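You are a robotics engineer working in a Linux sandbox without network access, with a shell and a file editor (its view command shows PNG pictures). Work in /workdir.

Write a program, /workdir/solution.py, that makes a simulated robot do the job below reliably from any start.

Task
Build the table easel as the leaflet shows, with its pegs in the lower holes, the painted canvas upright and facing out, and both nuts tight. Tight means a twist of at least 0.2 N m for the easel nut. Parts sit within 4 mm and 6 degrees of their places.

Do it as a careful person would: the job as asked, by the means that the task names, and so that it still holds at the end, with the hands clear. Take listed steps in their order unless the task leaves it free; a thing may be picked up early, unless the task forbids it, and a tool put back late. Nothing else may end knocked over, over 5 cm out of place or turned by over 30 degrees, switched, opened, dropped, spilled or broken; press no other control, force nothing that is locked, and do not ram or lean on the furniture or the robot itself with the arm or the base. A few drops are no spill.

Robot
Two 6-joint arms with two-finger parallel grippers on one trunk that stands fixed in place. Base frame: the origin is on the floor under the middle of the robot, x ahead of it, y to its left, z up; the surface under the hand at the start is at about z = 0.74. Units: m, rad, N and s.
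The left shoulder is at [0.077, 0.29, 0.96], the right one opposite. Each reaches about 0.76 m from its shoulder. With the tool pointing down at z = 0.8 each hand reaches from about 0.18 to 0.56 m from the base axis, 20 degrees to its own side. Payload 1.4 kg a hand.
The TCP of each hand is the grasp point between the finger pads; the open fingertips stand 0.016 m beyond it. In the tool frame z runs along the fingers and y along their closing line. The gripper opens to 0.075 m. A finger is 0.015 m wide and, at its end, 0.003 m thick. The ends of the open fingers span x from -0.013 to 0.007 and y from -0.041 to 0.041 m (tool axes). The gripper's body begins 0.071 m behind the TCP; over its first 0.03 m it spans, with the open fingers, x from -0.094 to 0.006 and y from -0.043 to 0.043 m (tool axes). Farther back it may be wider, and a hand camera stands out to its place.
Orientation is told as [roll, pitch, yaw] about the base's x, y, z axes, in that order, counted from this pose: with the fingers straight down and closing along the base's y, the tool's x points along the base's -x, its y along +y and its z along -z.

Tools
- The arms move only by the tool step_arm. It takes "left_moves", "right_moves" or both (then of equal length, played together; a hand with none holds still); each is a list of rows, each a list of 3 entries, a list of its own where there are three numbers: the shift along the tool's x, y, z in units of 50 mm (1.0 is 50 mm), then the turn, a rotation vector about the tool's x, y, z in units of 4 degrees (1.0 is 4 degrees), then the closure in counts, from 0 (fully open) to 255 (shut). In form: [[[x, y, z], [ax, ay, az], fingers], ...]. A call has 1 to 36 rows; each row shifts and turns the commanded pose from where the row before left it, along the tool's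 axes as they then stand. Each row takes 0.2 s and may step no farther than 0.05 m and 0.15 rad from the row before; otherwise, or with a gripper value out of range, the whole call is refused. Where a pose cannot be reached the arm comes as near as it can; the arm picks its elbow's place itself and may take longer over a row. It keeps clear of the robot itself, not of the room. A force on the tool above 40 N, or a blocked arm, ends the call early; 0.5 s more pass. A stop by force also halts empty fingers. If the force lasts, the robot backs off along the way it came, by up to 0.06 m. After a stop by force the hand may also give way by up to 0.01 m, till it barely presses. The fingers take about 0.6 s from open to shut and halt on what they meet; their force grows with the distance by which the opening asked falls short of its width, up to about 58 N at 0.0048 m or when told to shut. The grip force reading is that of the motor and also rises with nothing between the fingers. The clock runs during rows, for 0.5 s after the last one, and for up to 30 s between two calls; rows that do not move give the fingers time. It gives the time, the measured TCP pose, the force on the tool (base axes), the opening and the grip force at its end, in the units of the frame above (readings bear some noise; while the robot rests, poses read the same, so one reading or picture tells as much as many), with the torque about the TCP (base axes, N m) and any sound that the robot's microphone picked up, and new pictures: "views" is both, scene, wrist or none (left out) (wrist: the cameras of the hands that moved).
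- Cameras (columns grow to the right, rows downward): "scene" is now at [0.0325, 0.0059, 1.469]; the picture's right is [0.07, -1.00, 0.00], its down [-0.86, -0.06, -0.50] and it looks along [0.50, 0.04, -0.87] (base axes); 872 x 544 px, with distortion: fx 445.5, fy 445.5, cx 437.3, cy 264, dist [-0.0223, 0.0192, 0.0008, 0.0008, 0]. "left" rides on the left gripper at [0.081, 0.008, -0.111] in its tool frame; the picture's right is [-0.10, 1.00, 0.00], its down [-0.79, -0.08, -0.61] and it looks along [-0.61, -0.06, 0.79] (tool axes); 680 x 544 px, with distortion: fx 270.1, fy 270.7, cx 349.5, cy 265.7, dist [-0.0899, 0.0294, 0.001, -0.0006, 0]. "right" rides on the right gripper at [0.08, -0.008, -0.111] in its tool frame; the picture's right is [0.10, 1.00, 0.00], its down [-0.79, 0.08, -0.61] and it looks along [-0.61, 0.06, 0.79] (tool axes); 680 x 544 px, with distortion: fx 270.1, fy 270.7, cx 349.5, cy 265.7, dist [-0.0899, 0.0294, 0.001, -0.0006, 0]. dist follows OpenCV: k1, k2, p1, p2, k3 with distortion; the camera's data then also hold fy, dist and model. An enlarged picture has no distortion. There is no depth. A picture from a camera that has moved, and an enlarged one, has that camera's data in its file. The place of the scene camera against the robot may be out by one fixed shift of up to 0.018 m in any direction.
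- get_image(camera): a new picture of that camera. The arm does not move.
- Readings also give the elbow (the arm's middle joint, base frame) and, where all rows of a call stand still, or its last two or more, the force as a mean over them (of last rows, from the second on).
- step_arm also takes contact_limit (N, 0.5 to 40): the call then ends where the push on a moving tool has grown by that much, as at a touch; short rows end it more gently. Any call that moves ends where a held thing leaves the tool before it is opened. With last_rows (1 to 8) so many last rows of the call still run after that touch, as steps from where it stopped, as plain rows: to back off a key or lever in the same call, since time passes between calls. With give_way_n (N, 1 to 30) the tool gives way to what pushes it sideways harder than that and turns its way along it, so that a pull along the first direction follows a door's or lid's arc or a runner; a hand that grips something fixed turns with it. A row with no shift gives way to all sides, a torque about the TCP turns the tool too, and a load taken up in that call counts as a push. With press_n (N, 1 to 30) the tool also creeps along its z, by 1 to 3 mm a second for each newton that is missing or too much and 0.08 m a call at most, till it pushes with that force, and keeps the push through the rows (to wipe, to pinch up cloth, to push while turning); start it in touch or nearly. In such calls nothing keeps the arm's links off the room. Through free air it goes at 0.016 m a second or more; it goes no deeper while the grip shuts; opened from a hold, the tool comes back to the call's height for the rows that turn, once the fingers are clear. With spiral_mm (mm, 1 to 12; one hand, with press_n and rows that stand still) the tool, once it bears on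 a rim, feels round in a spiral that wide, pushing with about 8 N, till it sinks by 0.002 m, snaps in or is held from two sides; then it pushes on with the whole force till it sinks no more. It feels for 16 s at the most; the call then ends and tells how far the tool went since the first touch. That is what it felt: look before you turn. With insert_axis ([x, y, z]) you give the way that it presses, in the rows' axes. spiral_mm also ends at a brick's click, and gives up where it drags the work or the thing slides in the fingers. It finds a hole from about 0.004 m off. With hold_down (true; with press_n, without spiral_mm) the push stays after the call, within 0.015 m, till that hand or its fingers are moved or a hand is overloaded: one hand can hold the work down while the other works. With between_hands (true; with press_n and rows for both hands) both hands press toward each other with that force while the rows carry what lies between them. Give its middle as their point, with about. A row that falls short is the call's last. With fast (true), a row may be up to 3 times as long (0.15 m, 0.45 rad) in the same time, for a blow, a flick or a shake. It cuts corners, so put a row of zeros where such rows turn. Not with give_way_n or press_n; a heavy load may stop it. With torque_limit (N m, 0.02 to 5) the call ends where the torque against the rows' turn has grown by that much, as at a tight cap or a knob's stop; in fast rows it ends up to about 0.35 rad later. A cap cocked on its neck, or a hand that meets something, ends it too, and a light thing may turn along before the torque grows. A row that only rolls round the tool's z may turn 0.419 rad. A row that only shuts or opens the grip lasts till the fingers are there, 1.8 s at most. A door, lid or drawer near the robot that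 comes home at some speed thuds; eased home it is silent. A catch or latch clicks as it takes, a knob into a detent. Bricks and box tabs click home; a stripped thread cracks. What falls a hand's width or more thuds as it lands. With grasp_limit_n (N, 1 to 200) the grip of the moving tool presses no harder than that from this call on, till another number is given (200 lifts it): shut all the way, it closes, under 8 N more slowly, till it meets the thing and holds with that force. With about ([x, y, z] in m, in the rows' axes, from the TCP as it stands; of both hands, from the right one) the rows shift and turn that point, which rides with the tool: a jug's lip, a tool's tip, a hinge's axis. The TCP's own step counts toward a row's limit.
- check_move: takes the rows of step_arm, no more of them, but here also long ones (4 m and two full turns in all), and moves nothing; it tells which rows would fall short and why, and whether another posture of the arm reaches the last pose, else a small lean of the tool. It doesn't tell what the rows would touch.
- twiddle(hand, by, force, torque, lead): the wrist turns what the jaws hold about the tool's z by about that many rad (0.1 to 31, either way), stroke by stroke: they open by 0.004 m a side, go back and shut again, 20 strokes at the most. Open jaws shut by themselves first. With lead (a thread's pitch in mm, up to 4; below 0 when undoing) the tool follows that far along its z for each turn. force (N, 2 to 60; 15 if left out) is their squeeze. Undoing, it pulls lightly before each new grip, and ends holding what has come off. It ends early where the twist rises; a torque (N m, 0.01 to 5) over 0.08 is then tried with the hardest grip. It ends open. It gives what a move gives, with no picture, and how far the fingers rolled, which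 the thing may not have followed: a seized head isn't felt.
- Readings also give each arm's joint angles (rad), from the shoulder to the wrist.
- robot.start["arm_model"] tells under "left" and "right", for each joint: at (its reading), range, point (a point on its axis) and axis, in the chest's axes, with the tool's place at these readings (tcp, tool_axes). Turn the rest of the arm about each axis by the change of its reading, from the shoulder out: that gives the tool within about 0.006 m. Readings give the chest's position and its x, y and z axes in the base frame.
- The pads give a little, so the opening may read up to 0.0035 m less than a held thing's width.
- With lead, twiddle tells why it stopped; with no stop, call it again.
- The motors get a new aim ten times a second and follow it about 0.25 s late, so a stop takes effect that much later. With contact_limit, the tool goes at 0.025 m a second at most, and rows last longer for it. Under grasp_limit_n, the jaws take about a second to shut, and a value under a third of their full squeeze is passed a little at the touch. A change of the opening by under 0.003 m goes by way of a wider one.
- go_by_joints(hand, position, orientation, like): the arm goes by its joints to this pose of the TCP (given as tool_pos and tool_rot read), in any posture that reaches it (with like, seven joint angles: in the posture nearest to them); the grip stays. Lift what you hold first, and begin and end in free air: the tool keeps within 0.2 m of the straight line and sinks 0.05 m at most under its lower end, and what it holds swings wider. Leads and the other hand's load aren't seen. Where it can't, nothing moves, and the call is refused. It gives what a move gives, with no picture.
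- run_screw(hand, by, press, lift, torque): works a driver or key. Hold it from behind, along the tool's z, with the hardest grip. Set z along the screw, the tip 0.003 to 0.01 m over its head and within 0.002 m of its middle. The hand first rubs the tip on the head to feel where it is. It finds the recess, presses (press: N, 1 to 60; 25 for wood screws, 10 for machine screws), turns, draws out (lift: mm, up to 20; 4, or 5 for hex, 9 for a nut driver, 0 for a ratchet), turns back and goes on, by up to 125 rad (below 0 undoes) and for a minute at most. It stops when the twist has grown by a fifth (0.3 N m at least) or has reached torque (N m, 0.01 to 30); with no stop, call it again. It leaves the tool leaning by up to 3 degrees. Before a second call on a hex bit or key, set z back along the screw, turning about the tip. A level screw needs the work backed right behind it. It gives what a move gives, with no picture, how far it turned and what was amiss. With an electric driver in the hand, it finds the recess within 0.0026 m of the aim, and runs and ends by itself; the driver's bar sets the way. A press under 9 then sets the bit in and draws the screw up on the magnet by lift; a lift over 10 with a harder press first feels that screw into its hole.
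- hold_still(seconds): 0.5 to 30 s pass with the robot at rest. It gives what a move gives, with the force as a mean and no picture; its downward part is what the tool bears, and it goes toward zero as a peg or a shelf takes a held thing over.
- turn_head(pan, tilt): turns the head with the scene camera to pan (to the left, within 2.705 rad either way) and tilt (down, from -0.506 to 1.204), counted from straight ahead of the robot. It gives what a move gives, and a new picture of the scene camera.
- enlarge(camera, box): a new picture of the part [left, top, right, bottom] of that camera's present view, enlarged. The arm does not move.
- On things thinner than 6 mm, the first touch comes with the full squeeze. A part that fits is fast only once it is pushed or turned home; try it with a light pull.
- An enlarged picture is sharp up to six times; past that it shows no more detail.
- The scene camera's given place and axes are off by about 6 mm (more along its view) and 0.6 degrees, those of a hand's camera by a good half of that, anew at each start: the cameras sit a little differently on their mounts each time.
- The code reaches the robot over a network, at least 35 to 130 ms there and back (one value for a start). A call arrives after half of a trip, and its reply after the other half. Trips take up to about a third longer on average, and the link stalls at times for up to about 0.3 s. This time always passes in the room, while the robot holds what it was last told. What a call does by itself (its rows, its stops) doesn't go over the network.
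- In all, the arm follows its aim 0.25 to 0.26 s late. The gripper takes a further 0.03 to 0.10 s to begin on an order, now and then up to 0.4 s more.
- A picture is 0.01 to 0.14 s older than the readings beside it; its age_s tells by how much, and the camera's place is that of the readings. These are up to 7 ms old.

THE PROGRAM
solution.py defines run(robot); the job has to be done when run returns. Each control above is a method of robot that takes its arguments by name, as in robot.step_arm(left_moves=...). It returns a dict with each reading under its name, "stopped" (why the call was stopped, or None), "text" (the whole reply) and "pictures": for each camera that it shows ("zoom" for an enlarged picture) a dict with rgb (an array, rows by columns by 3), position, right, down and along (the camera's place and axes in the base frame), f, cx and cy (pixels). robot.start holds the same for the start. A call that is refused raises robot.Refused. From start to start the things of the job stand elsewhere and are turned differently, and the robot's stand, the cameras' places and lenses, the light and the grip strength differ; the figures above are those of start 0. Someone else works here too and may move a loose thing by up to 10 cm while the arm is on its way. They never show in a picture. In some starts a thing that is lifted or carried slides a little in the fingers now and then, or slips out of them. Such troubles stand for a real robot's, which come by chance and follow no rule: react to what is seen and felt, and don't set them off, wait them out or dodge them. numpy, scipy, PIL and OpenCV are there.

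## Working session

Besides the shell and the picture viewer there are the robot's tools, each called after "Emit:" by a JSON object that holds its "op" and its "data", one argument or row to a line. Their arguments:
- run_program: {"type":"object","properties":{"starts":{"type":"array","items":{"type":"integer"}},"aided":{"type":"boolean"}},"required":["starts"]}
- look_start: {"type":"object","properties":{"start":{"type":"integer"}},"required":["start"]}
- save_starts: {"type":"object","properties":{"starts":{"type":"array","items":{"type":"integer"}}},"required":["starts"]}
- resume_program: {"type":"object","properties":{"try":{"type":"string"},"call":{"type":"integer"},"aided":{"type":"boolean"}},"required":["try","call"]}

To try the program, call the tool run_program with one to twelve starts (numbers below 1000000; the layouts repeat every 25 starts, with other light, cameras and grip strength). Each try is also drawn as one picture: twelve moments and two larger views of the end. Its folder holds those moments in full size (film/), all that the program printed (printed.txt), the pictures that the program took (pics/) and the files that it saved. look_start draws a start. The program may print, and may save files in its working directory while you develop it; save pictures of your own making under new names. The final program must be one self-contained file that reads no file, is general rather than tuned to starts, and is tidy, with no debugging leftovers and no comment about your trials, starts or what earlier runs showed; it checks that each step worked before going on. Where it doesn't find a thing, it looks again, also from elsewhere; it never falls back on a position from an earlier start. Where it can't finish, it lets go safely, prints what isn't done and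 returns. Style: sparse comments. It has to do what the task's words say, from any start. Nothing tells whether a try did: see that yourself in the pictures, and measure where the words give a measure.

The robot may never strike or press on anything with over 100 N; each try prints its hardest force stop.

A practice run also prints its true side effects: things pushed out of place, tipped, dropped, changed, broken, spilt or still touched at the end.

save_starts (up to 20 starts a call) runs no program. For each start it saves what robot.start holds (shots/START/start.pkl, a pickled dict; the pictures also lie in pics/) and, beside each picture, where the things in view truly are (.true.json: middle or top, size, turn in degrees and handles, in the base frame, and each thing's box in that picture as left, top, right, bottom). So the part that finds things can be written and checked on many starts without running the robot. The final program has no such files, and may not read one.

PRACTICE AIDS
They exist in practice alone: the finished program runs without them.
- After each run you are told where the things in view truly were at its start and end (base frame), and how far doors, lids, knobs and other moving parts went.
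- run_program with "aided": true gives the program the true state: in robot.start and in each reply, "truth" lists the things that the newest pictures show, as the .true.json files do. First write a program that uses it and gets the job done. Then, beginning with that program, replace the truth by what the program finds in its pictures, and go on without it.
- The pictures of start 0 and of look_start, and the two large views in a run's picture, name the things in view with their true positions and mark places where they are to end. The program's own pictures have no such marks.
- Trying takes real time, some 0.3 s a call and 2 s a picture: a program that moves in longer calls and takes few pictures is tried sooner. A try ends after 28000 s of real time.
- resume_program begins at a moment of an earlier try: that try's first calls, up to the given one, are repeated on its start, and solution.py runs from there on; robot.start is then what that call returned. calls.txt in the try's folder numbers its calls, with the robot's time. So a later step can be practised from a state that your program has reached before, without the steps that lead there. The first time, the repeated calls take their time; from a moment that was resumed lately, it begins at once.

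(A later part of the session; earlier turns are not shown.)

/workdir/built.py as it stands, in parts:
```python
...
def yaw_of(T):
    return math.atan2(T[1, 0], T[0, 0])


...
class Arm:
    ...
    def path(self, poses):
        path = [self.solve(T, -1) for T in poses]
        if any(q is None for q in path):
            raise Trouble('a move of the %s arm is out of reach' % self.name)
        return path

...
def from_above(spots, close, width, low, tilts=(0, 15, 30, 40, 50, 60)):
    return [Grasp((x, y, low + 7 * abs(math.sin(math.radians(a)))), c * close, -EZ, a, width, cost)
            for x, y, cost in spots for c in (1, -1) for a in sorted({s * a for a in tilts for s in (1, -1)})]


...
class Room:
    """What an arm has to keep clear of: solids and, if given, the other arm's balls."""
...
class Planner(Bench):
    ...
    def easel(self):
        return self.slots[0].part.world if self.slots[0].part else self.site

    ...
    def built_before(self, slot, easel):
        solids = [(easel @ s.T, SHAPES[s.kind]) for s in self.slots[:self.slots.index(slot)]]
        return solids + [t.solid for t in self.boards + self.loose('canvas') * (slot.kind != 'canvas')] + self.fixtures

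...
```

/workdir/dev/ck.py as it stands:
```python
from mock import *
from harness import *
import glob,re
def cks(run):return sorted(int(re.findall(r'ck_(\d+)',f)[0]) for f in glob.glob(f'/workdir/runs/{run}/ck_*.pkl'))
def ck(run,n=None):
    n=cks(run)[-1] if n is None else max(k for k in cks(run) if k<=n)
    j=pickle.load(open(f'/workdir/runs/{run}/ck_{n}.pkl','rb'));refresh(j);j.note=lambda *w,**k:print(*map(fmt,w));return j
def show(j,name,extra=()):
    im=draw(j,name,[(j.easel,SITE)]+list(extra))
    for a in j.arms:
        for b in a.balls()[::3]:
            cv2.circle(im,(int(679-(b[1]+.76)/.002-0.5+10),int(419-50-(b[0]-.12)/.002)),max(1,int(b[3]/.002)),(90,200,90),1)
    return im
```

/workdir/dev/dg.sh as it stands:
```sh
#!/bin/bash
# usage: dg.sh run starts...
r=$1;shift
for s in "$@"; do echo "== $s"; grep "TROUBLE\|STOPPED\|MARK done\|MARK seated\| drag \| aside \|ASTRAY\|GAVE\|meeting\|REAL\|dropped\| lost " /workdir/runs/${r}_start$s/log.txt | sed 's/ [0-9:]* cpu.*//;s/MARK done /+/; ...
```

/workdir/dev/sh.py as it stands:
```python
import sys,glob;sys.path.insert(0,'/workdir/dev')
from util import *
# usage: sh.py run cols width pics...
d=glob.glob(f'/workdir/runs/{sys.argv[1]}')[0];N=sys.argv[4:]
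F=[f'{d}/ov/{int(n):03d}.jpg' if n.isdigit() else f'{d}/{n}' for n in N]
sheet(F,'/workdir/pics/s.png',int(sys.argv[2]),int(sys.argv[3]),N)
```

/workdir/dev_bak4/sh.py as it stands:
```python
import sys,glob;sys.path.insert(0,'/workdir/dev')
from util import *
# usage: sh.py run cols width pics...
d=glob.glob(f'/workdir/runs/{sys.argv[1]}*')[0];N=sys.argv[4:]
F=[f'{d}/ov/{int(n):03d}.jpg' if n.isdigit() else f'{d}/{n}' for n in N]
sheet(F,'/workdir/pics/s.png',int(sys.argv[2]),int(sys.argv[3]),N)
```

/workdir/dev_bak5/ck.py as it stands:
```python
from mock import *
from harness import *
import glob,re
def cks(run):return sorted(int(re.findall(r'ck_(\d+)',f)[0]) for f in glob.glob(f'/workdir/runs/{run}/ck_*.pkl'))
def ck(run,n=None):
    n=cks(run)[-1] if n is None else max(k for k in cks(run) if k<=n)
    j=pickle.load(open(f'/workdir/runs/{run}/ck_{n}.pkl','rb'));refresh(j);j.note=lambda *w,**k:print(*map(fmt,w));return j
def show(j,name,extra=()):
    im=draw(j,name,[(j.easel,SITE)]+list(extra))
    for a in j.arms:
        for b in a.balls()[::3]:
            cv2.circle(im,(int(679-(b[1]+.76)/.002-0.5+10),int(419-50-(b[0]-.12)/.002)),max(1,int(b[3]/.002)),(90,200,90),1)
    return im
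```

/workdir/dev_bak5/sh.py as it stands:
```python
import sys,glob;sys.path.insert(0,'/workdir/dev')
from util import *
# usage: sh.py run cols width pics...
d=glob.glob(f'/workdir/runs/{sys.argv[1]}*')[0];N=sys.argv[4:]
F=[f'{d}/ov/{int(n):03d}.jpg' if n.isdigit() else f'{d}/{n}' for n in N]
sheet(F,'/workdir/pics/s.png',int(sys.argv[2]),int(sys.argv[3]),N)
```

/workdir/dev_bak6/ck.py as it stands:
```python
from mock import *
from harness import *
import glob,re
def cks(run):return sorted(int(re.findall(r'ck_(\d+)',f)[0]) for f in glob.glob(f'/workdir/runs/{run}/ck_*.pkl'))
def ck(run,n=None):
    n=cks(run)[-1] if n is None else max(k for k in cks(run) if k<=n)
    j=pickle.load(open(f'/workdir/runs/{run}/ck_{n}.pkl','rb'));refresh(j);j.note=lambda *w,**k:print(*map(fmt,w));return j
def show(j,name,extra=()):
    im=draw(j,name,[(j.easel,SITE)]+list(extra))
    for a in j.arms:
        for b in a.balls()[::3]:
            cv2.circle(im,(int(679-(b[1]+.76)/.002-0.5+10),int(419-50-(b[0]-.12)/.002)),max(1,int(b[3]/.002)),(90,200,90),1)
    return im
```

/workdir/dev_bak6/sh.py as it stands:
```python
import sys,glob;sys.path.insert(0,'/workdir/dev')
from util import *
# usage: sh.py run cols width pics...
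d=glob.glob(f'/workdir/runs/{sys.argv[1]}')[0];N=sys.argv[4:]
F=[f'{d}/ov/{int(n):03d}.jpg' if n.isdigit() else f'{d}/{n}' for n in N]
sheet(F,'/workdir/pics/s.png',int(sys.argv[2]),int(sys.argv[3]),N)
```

```bash
cd /workdir; dev/dg.sh 037 12 13 14 15 16 17 18 19 20 21 22 23 24 2>/dev/null | cut -c1-1500; ls runs | tail -30
```

```text
== 12
; as-nut-l; aside; 76:142s +rail; as-foot-r; aside; STOP held thing left t; 121:222s !foot slipped out of fingers; dropped foot [0.4336 0.0662 0.8305]; as-foot-l; aside; 175:303s !a part is not where it was; 271:556s !foot is not to be found*5;     try:j.build();j.note('ASTRAY',j.astray()); GAVE UP
== 13
; as-foot-r; aside; as-foot-l; aside; 111:210s +rail; DRAG-ledge-l; aside; as-ledge-l; aside; 209:356s +foot*2; 276:471s +upright*2; 357:604s +peg*2; 509:828s +ledge; 530:873s !canvas is not to be seen in hand; 553:914s +canvas; as-head-l; STOP held thing left t; 568:954s !head slipped out of fingers; dropped head [0.5669 0.356  0.9301]; as-head-l; aside; 663:1096s +head; STOP held thing left t; STOPPED go_by_joints stopped (left hand): held thing left tool; commanded pose is now measured one; 849:1387s !fingers missed nut; STOP torque grew by am; seated; 939:1525s +nut; as-nut-r; aside; 1145:1808s !fingers missed nut*7;     try:j.build();j.note('ASTRAY',j.astray()); GAVE UP
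== 14
; as-foot-l; aside; as-foot-r; aside; 115:237s +rail; 142:274s +foot*2; 213:397s +upright*2; as-peg-r; aside; 319:568s +peg; as-peg-r; aside; 390:682s +peg; as-ledge-l; aside; 470:817s +ledge; 478:848s !canvas lies otherwise than it seemed; fetch meeting; 534:973s !canvas and its place are not both to be seen*6;     try:j.build();j.note('ASTRAY',j.astray()); STOP force on tool cha; GAVE UP
== 15
; as-nut-l; aside; 81:144s +rail; as-foot-r; aside; 137:244s +foot*2; 214:372s +upright*2; 291:500s +peg; 420:682s !peg does not go in*3; 767:1156s +peg; as-ledge-l; aside; 842:1284s +ledge; 850:1312s !a part is not where it was; 880:1356s !canvas is not to be seen in hand; 909:1392s !canvas lies otherwise than it seemed; 950:1459s +canvas; 1007:1533s +head; 1066:1620s !nut and its place are not both to be seen; STOP torque grew by am; seated; 1303:1973s +nut; as-nut-r; aside; REAL TIME UP
== 16
; 53:107s +rail; 79:143s +foot*2; 141:238s +upright*2; 323:481s !peg has not stayed in its place*2; 413:614s !a part is not where it was; 502:832s !peg is not to be found; 575:1020s !no grasp was found for peg*2; 755:1464s !peg is not to be found;     try:j.build();j.note('ASTRAY',j.astray()); GAVE UP
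== 17
; DRAG-foot-l; aside; as-foot-r; aside; as-foot-l; aside; as-foot-l; aside; 162:288s +rail; 193:327s +foot*2; 248:410s +upright*2; 346:556s +peg; 353:576s !a part is not where it was; 408:655s +peg; as-ledge-l; aside; 485:787s +ledge; fetch meeting; STOP held thing left t; 498:819s !right arm was stopped: stopped in row 4 (right hand): held thing left tool; commanded pose is now measured one; dropped canvas [ 0.7142 -0.1745  0.8897]; fetch meeting; 520:854s !a part is not where it was; fetch meeting; 535:882s !a part is not where it was; fetch meeting; 550:911s !a part is not where it was; fetch meeting; STOP held thing left t; 577:953s !right arm was stopped: stopped in row 4 (right hand): held thing left tool; commanded pose is now measured one; dropped canvas [ 0.73   -0.1576  0.8871]; fetch meeting; 599:989s !a part is not where it was; fetch meeting; 614:1018s !canvas lies otherwise than it seemed;     try:j.build();j.note('ASTRAY',j.astray()); GAVE UP
== 18
; as-head-l; aside; 85:165s +rail; 119:219s +foot; as-foot-r; aside; 185:314s +foot; 233:389s +upright*2; as-peg-r; aside; 339:561s +peg; as-peg-r; aside; 403:663s +peg; 432:718s !ledge and its place are not both to be seen; 475:777s +ledge; 512:845s +canvas; 567:924s +head; as-nut-r; aside; STOP torque grew by am; seated; 911:1395s +nut; as-nut-r; aside; STOP torque grew by am; seated; 1191:1799s +nut; ASTRAY []
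== 19
; as-foot-r; aside; as-foot-r; aside; 97:174s +rail; 153:260s +foot*2; 219:362s +upright*2; as-peg-r; aside; 279:461s !a part is not where it was; 317:520s !peg and its place are not both to be seen*2; 398:638s !peg is not to be seen in hand; 445:716s +peg; as-peg-r; aside; 501:804s !peg and its place are not both to be seen; 546:865s +peg; as-ledge-l; aside; 626:987s +ledge; STOP held thing left t; 641:1026s !canvas slipped out of fingers; dropped canvas [ 0.5461 -0.271   0.9071]; 664:1061s !a part is not where it was*3; 719:1154s !fingers missed canvas; 734:1179s !a part is not where it was*2;     try:j.build();j.note('ASTRAY',j.astray()); GAVE UP
== 20
; as-foot-r; aside; as-ledge-r; aside; 127:261s +rail; 154:298s +foot; as-foot-r; aside; 208:385s +foot; 238:434s +upright*2; as-peg-r; aside; 340:596s +peg; as-peg-r; 347:620s !a part is not where it was; as-peg-r; aside; 424:731s +peg; 475:817s +ledge; 541:916s +canvas; as-head-l; aside; 615:1024s +head; as-nut-r; aside; STOP torque grew by am; seated; 882:1440s +nut; as-nut-r; aside; STOP torque grew by am; seated; 1729:2340s +nut; REAL TIME UP
== 21
; as-foot-r; aside; as-foot-r; aside; as-ledge-l; aside; 130:226s +rail; 152:282s !left arm was stopped: out of reach; 180:316s +foot*2; 245:416s +upright*2; 333:552s +peg; 492:741s !peg does not go in; 614:883s +peg; 665:969s +ledge; lost right None; 673:997s !a part is not where it was; 726:1078s +canvas; 764:1140s !head and its place are not both to be seen; 892:1304s !head does not go in; 942:1372s !head and its place are not both to be seen*4; 1106:1624s +head; as-nut-r; aside; 1161:1729s !nut and its place are not both to be seen*2; STOP torque grew by am; seated; 1441:2164s +nut; as-nut-r; 1495:2288s !fingers did not get around nut; as-nut-r; 1514:2323s !fingers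 did not get around nut; as-nut-r; 1534:2358s !fingers did not get around nut; as-nut-r; 1541:2379s !a part is not where it was; REAL TIME UP
== 22
; as-foot-r; aside; 85:167s +rail; 116:212s +foot*2; 203:337s +upright*2; 315:506s !peg has not stayed in its place; 377:606s +peg; as-peg-r; aside; 458:729s +peg; as-ledge-l; aside; DRAG-ledge-l; aside; DRAG-ledge-l; aside; as-ledge-l; aside; DRAG-ledge-l; aside; as-ledge-l; aside; 605:996s !no grasp was found for ledge; as-ledge-l; aside; as-ledge-l; aside; as-ledge-l; aside; as-ledge-l; aside; as-ledge-l; aside; as-ledge-l; aside; 721:1170s !no grasp was found for ledge; DRAG-ledge-l; aside; DRAG-ledge-l; aside; as-ledge-l; aside; DRAG-ledge-l; aside; as-ledge-l; aside; as-ledge-l; aside; 863:1402s !no grasp was found for ledge; as-ledge-l; aside; as-ledge-l; aside; as-ledge-l; aside; as-ledge-l; aside; as-ledge-l; aside; as-ledge-l; aside; 982:1560s !no grasp was found for ledge; DRAG-ledge-l; aside; DRAG-ledge-l; aside; DRAG-ledge-l; aside; 1111:1763s +ledge; 1196:1879s +canvas; as-head-r; aside; 1268:1987s +head; as-nut-r; aside; STOP torque grew by am; seated; 1515:2411s +nut; DRAG-nut-r; REAL TIME UP
== 23
; as-ledge-l; aside; as-nut-l; aside; 101:182s +rail; as-foot-r; aside; 166:293s +foot*2; 245:420s +upright*2; 344:575s +peg*2; 438:736s +ledge; STOP held thing left t; 452:771s !right arm was stopped: stopped in row 5 (right hand): held thing left tool; commanded pose is now measured one; dropped canvas [ 0.5944 -0.1792  0.8916]; 475:812s !a part is not where it was*2; STOP held thing left t; 514:889s !left arm was stopped: stopped in row 5 (left hand): held thing left tool; commanded pose is now measured one; dropped canvas [ 0.6023 -0.1105  0.8976]; 536:927s !a part is not where it was*3;     try:j.build();j.note('ASTRAY',j.astray());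 GAVE UP
== 24

030_start4
031_start4
032_start4
033_start4
034_start4
036_start0
036_start1
036_start10
036_start11
036_start2
036_start3
036_start4
036_start5
036_start6
036_start7
036_start8
036_start9
037_start12
037_start13
037_start14
037_start15
037_start16
037_start17
037_start18
037_start19
037_start20
037_start21
037_start22
037_start23
marks.txt
```

```bash
cd /workdir; grep -h "slipped\|dropped" runs/036_*/log.txt | cut -c1-150; sed -n '/^1441 /,$p' runs/037_start21/log.txt | grep -v "MARK" | cut -c1-170 | head -30; cd dev; export OMP_NUM_THREADS=1 OPENBLAS_NUM_THREADS=1; cat > /tmp/sp.py <<'E'
import sys;sys.path.insert(0,'/workdir/dev')
from ck import *
for run in ('037_start20','037_start18','037_start13'):
  j=ck(run);print(run,j.easel[:3,3],yaw_of(j.easel))
  for slot in j.slots[10:]:
    W=j.easel@slot.T
    for arm in j.arms:
      t0=time.time();room=Room(arm,j.built_before(slot,j.easel));out=[]
      for a in range(-60,61,6):
        g=from_above([(0,0,0)],EY,25.7,3.5,(abs(a),));g=[x for x in g[:len(g)//2]][0 if a<=0 else -1]
        h,l=slot.arc(room,W,g.T,0.036);out.append('%d:%d'%(a,round(math.degrees(h-l))))
      print(arm.name,' '.join(o for o in out if not o.endswith(':0')),'%.1fs'%(time.time()-t0))
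E
python /tmp/sp.py
```

```text
50 95s TROUBLE the ledge slipped out of the fingers
53 98s dropped ledge [0.5728 0.2894 0.8185]
1453 2185s found [] missing ['nut']
1457 2196s found [] missing ['nut']
1464 2216s found [] missing ['nut']
1467 2223s found [] missing ['nut']
1474 2245s found [] missing ['nut']
1481 2266s found [('nut', array([ 0.4114, -0.4196,  0.7537]))] missing []
1481 2266s aside nut right 3.649 0 [ 0.34 -0.14  0.74] 0.7854
1494 2287s take nut [-0.9 0.3 -9.6|0.3 0.4 0.1]
1495 2288s TROUBLE the fingers did not get around the nut
1498 2296s relocate True [0.4315 0.02   0.74  ] 0.2532
1498 2296s aside nut right 3.61 0 [ 0.34 -0.14  0.74] 0.5236
1513 2321s take nut [0.6 0.4 -11.5|0.1 -0.0 0.1]
1514 2323s TROUBLE the fingers did not get around the nut
1517 2330s relocate True [0.431  0.0197 0.74  ] 0.254
1517 2330s aside nut right 3.65 0 [ 0.34 -0.14  0.74] 0.2618
1533 2356s take nut [1.1 0.7 -11.7|0.0 0.1 0.2]
1534 2358s TROUBLE the fingers did not get around the nut
1537 2365s relocate True [0.4309 0.0196 0.74  ] 0.2535
1537 2365s aside nut right 3.733 0 [ 0.34 -0.14  0.74] 2.618
1541 2379s TROUBLE a part is not where it was
1544 2386s relocate True [0.4309 0.0196 0.74  ] 0.2538
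1550 2386s found [] missing ['nut']
1556 2386s found [] missing ['nut']
1558 2401s REAL TIME UP
037_start20 [0.4276 0.0389 0.74  ] 0.20754538647281628
left -60:90 -54:90 -48:140 -42:140 -36:130 -30:130 -24:110 -18:90 18:10 24:10 30:10 36:10 42:10 0.2s
right -60:50 -54:50 -48:90 -42:70 0.1s
left -60:150 -54:150 -48:150 -42:160 -36:160 -30:170 -24:170 -18:180 -12:200 -6:200 0:60 6:30 12:40 18:30 24:30 30:30 36:30 42:30 0.3s
right -60:130 -54:130 -48:130 -42:110 -36:110 -30:90 -24:70 36:10 42:10 0.1s
037_start18 [ 0.4239 -0.0282  0.7399] 0.1139452456863692
left -60:90 -54:90 -48:130 -42:110 -36:110 -30:90 -24:30 0.1s
right -60:60 -54:70 -48:120 -42:110 -36:100 -30:80 -24:30 0.1s
left -60:140 -54:150 -48:150 -42:150 -36:150 -30:150 -24:140 -18:130 -12:100 12:10 18:20 24:20 30:20 36:20 42:20 0.2s
right -60:130 -54:130 -48:130 -42:130 -36:130 -30:120 -24:110 -18:90 24:10 30:10 36:20 42:20 48:10 0.2s
037_start13 [0.4291 0.149  0.74  ] 0.5193413918142156
left -60:100 -54:100 -48:150 -42:150 -36:150 -30:150 -24:150 -18:150 -12:130 6:10 12:10 18:20 24:20 30:20 36:20 42:20 48:10 0.2s
right -60:20 -54:10 0.0s
left -60:150 -54:150 -48:160 -42:160 -36:170 -30:180 -24:180 -18:200 -12:200 -6:200 0:200 6:60 12:40 18:40 24:40 30:40 36:40 42:30 0.4s
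right -60:120 -54:120 -48:100 -42:90 -36:70 -30:10 0.1s
```

```bash
cd /workdir; sed -n '/^1441 /,$p' runs/037_start21/all.txt | grep "nut" | cut -c1-130 | head -24; grep "nut" runs/037_start21/log.txt | head -3 | cut -c1-400
```

```text
1441 2164s MARK done nut 09:44:24 cpu 168 rss 278
1453 2185s found [] missing ['nut']
1457 2196s found [] missing ['nut']
1464 2216s found [] missing ['nut']
1466 2223s   pic 375 nut OK n48 q0.97 c1.5 [0.7 1.5 -2.2|0.2 0.0 -0.0]
1467 2223s found [] missing ['nut']
1474 2245s found [] missing ['nut']
1481 2266s   pic 378 nut OK n31 q0.83 c0.3 [0.6 -0.5 0.5|-3.4 -2.6 0.0]
1481 2266s found [('nut', array([ 0.4114, -0.4196,  0.7537]))] missing []
1481 2266s aside nut right 3.649 0 [ 0.34 -0.14  0.74] 0.7854
1484 2277s   pic 379 nut OK n57 q0.82 c12.8 [-2.0 1.0 -1.1|-9.4 3.7 -0.2]
1485 2277s   pic 380 nut BAD n164 q0.64 c3.7 [0.8 -0.7 -2.0|-1.8 2.2 -1.4]
1494 2287s take nut [-0.9 0.3 -9.6|0.3 0.4 0.1]
1495 2288s TROUBLE the fingers did not get around the nut
1498 2296s aside nut right 3.61 0 [ 0.34 -0.14  0.74] 0.5236
1501 2310s   pic 382 nut OK n57 q0.79 c2.4 [1.2 -0.7 -2.6|-1.6 0.9 -1.7]
1502 2310s   pic 383 nut BAD n157 q0.62 c3.5 [0.6 -1.9 -3.7|-1.0 1.5 2.1]
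1513 2321s take nut [0.6 0.4 -11.5|0.1 -0.0 0.1]
1514 2323s TROUBLE the fingers did not get around the nut
1517 2330s aside nut right 3.65 0 [ 0.34 -0.14  0.74] 0.2618
1520 2343s   pic 385 nut OK n58 q0.79 c0.6 [0.1 -0.8 -0.7|-0.1 1.0 0.2]
1521 2343s   pic 386 nut BAD n161 q0.62 c1.4 [0.8 -1.2 -3.0|-0.5 -0.3 -0.7]
1533 2356s take nut [1.1 0.7 -11.7|0.0 0.1 0.2]
1534 2358s TROUBLE the fingers did not get around the nut
9 4s found [('foot', array([ 0.4363, -0.1743,  0.7722])), ('foot', array([ 0.3741, -0.006 ,  0.767 ])), ('head', array([0.5594, 0.3533, 0.7539])), ('rail', array([ 0.6333, -0.0215,  0.7503])), ('ledge', array([0.4848, 0.1854, 0.7628])), ('nut', array([ 0.3893, -0.4754,  0.7475])), ('nut', array([ 0.412 , -0.4207,  0.7505]))] missing []
683 1011s found [] missing ['nut']
1106 1624s aside nut right 4.232 0 [ 0.4   -0.24   0.746] 0
```

```bash
cd /workdir; python dev/sh.py 037_start21 3 520 378 380 386; grep "nut" runs/037_start21/all.txt | grep pic | awk '$1<690' | cut -c1-110 | tail -12
```

```text
672 997s   pic 186 nut BAD n41 q0.58 c0.1 [0.4 1.4 -0.1|0.1 -0.2 -0.0]
672 997s   pic 186 nut BAD n39 q0.55 c14.3 [-2.4 7.4 -5.0|0.8 -0.3 -0.6]
672 997s   pic 186 nut BAD n40 q0.59 c0.6 [1.6 -0.2 0.3|0.2 -0.0 0.1]
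672 997s   pic 186 nut OK n38 q0.94 c0.5 [-2.1 -3.7 -3.5|-0.0 -0.1 0.0]
672 997s   pic 186 nut BAD n42 q0.54 c4.7 [-2.9 -0.5 3.0|0.7 0.1 0.1]
672 997s   pic 186 nut OK n47 q0.62 c7.3 [-29.0 6.6 3.4|1.7 1.6 -2.2]
672 997s   pic 186 nut BAD n40 q0.33 c1.9 [3.3 3.0 -0.8|0.4 -0.2 0.4]
672 997s   pic 186 nut BAD n38 q0.47 c3.7 [-0.2 5.1 -0.7|0.5 -0.0 -0.4]
672 997s   pic 186 nut BAD n41 q0.58 c0.4 [0.3 2.0 0.8|0.0 -0.1 -0.1]
683 1011s   pic 189 nut OK n66 q0.95 c0.1 [1.6 -1.9 -3.1|0.2 -0.1 0.0]
683 1011s   pic 189 nut BAD n65 q0.41 c1.3 [-0.1 -2.6 0.5|0.2 0.4 -0.0]
687 1029s   pic 190 nut OK n36 q0.96 c0.9 [-2.0 -4.7 -3.3|0.0 -0.1 0.0]
```

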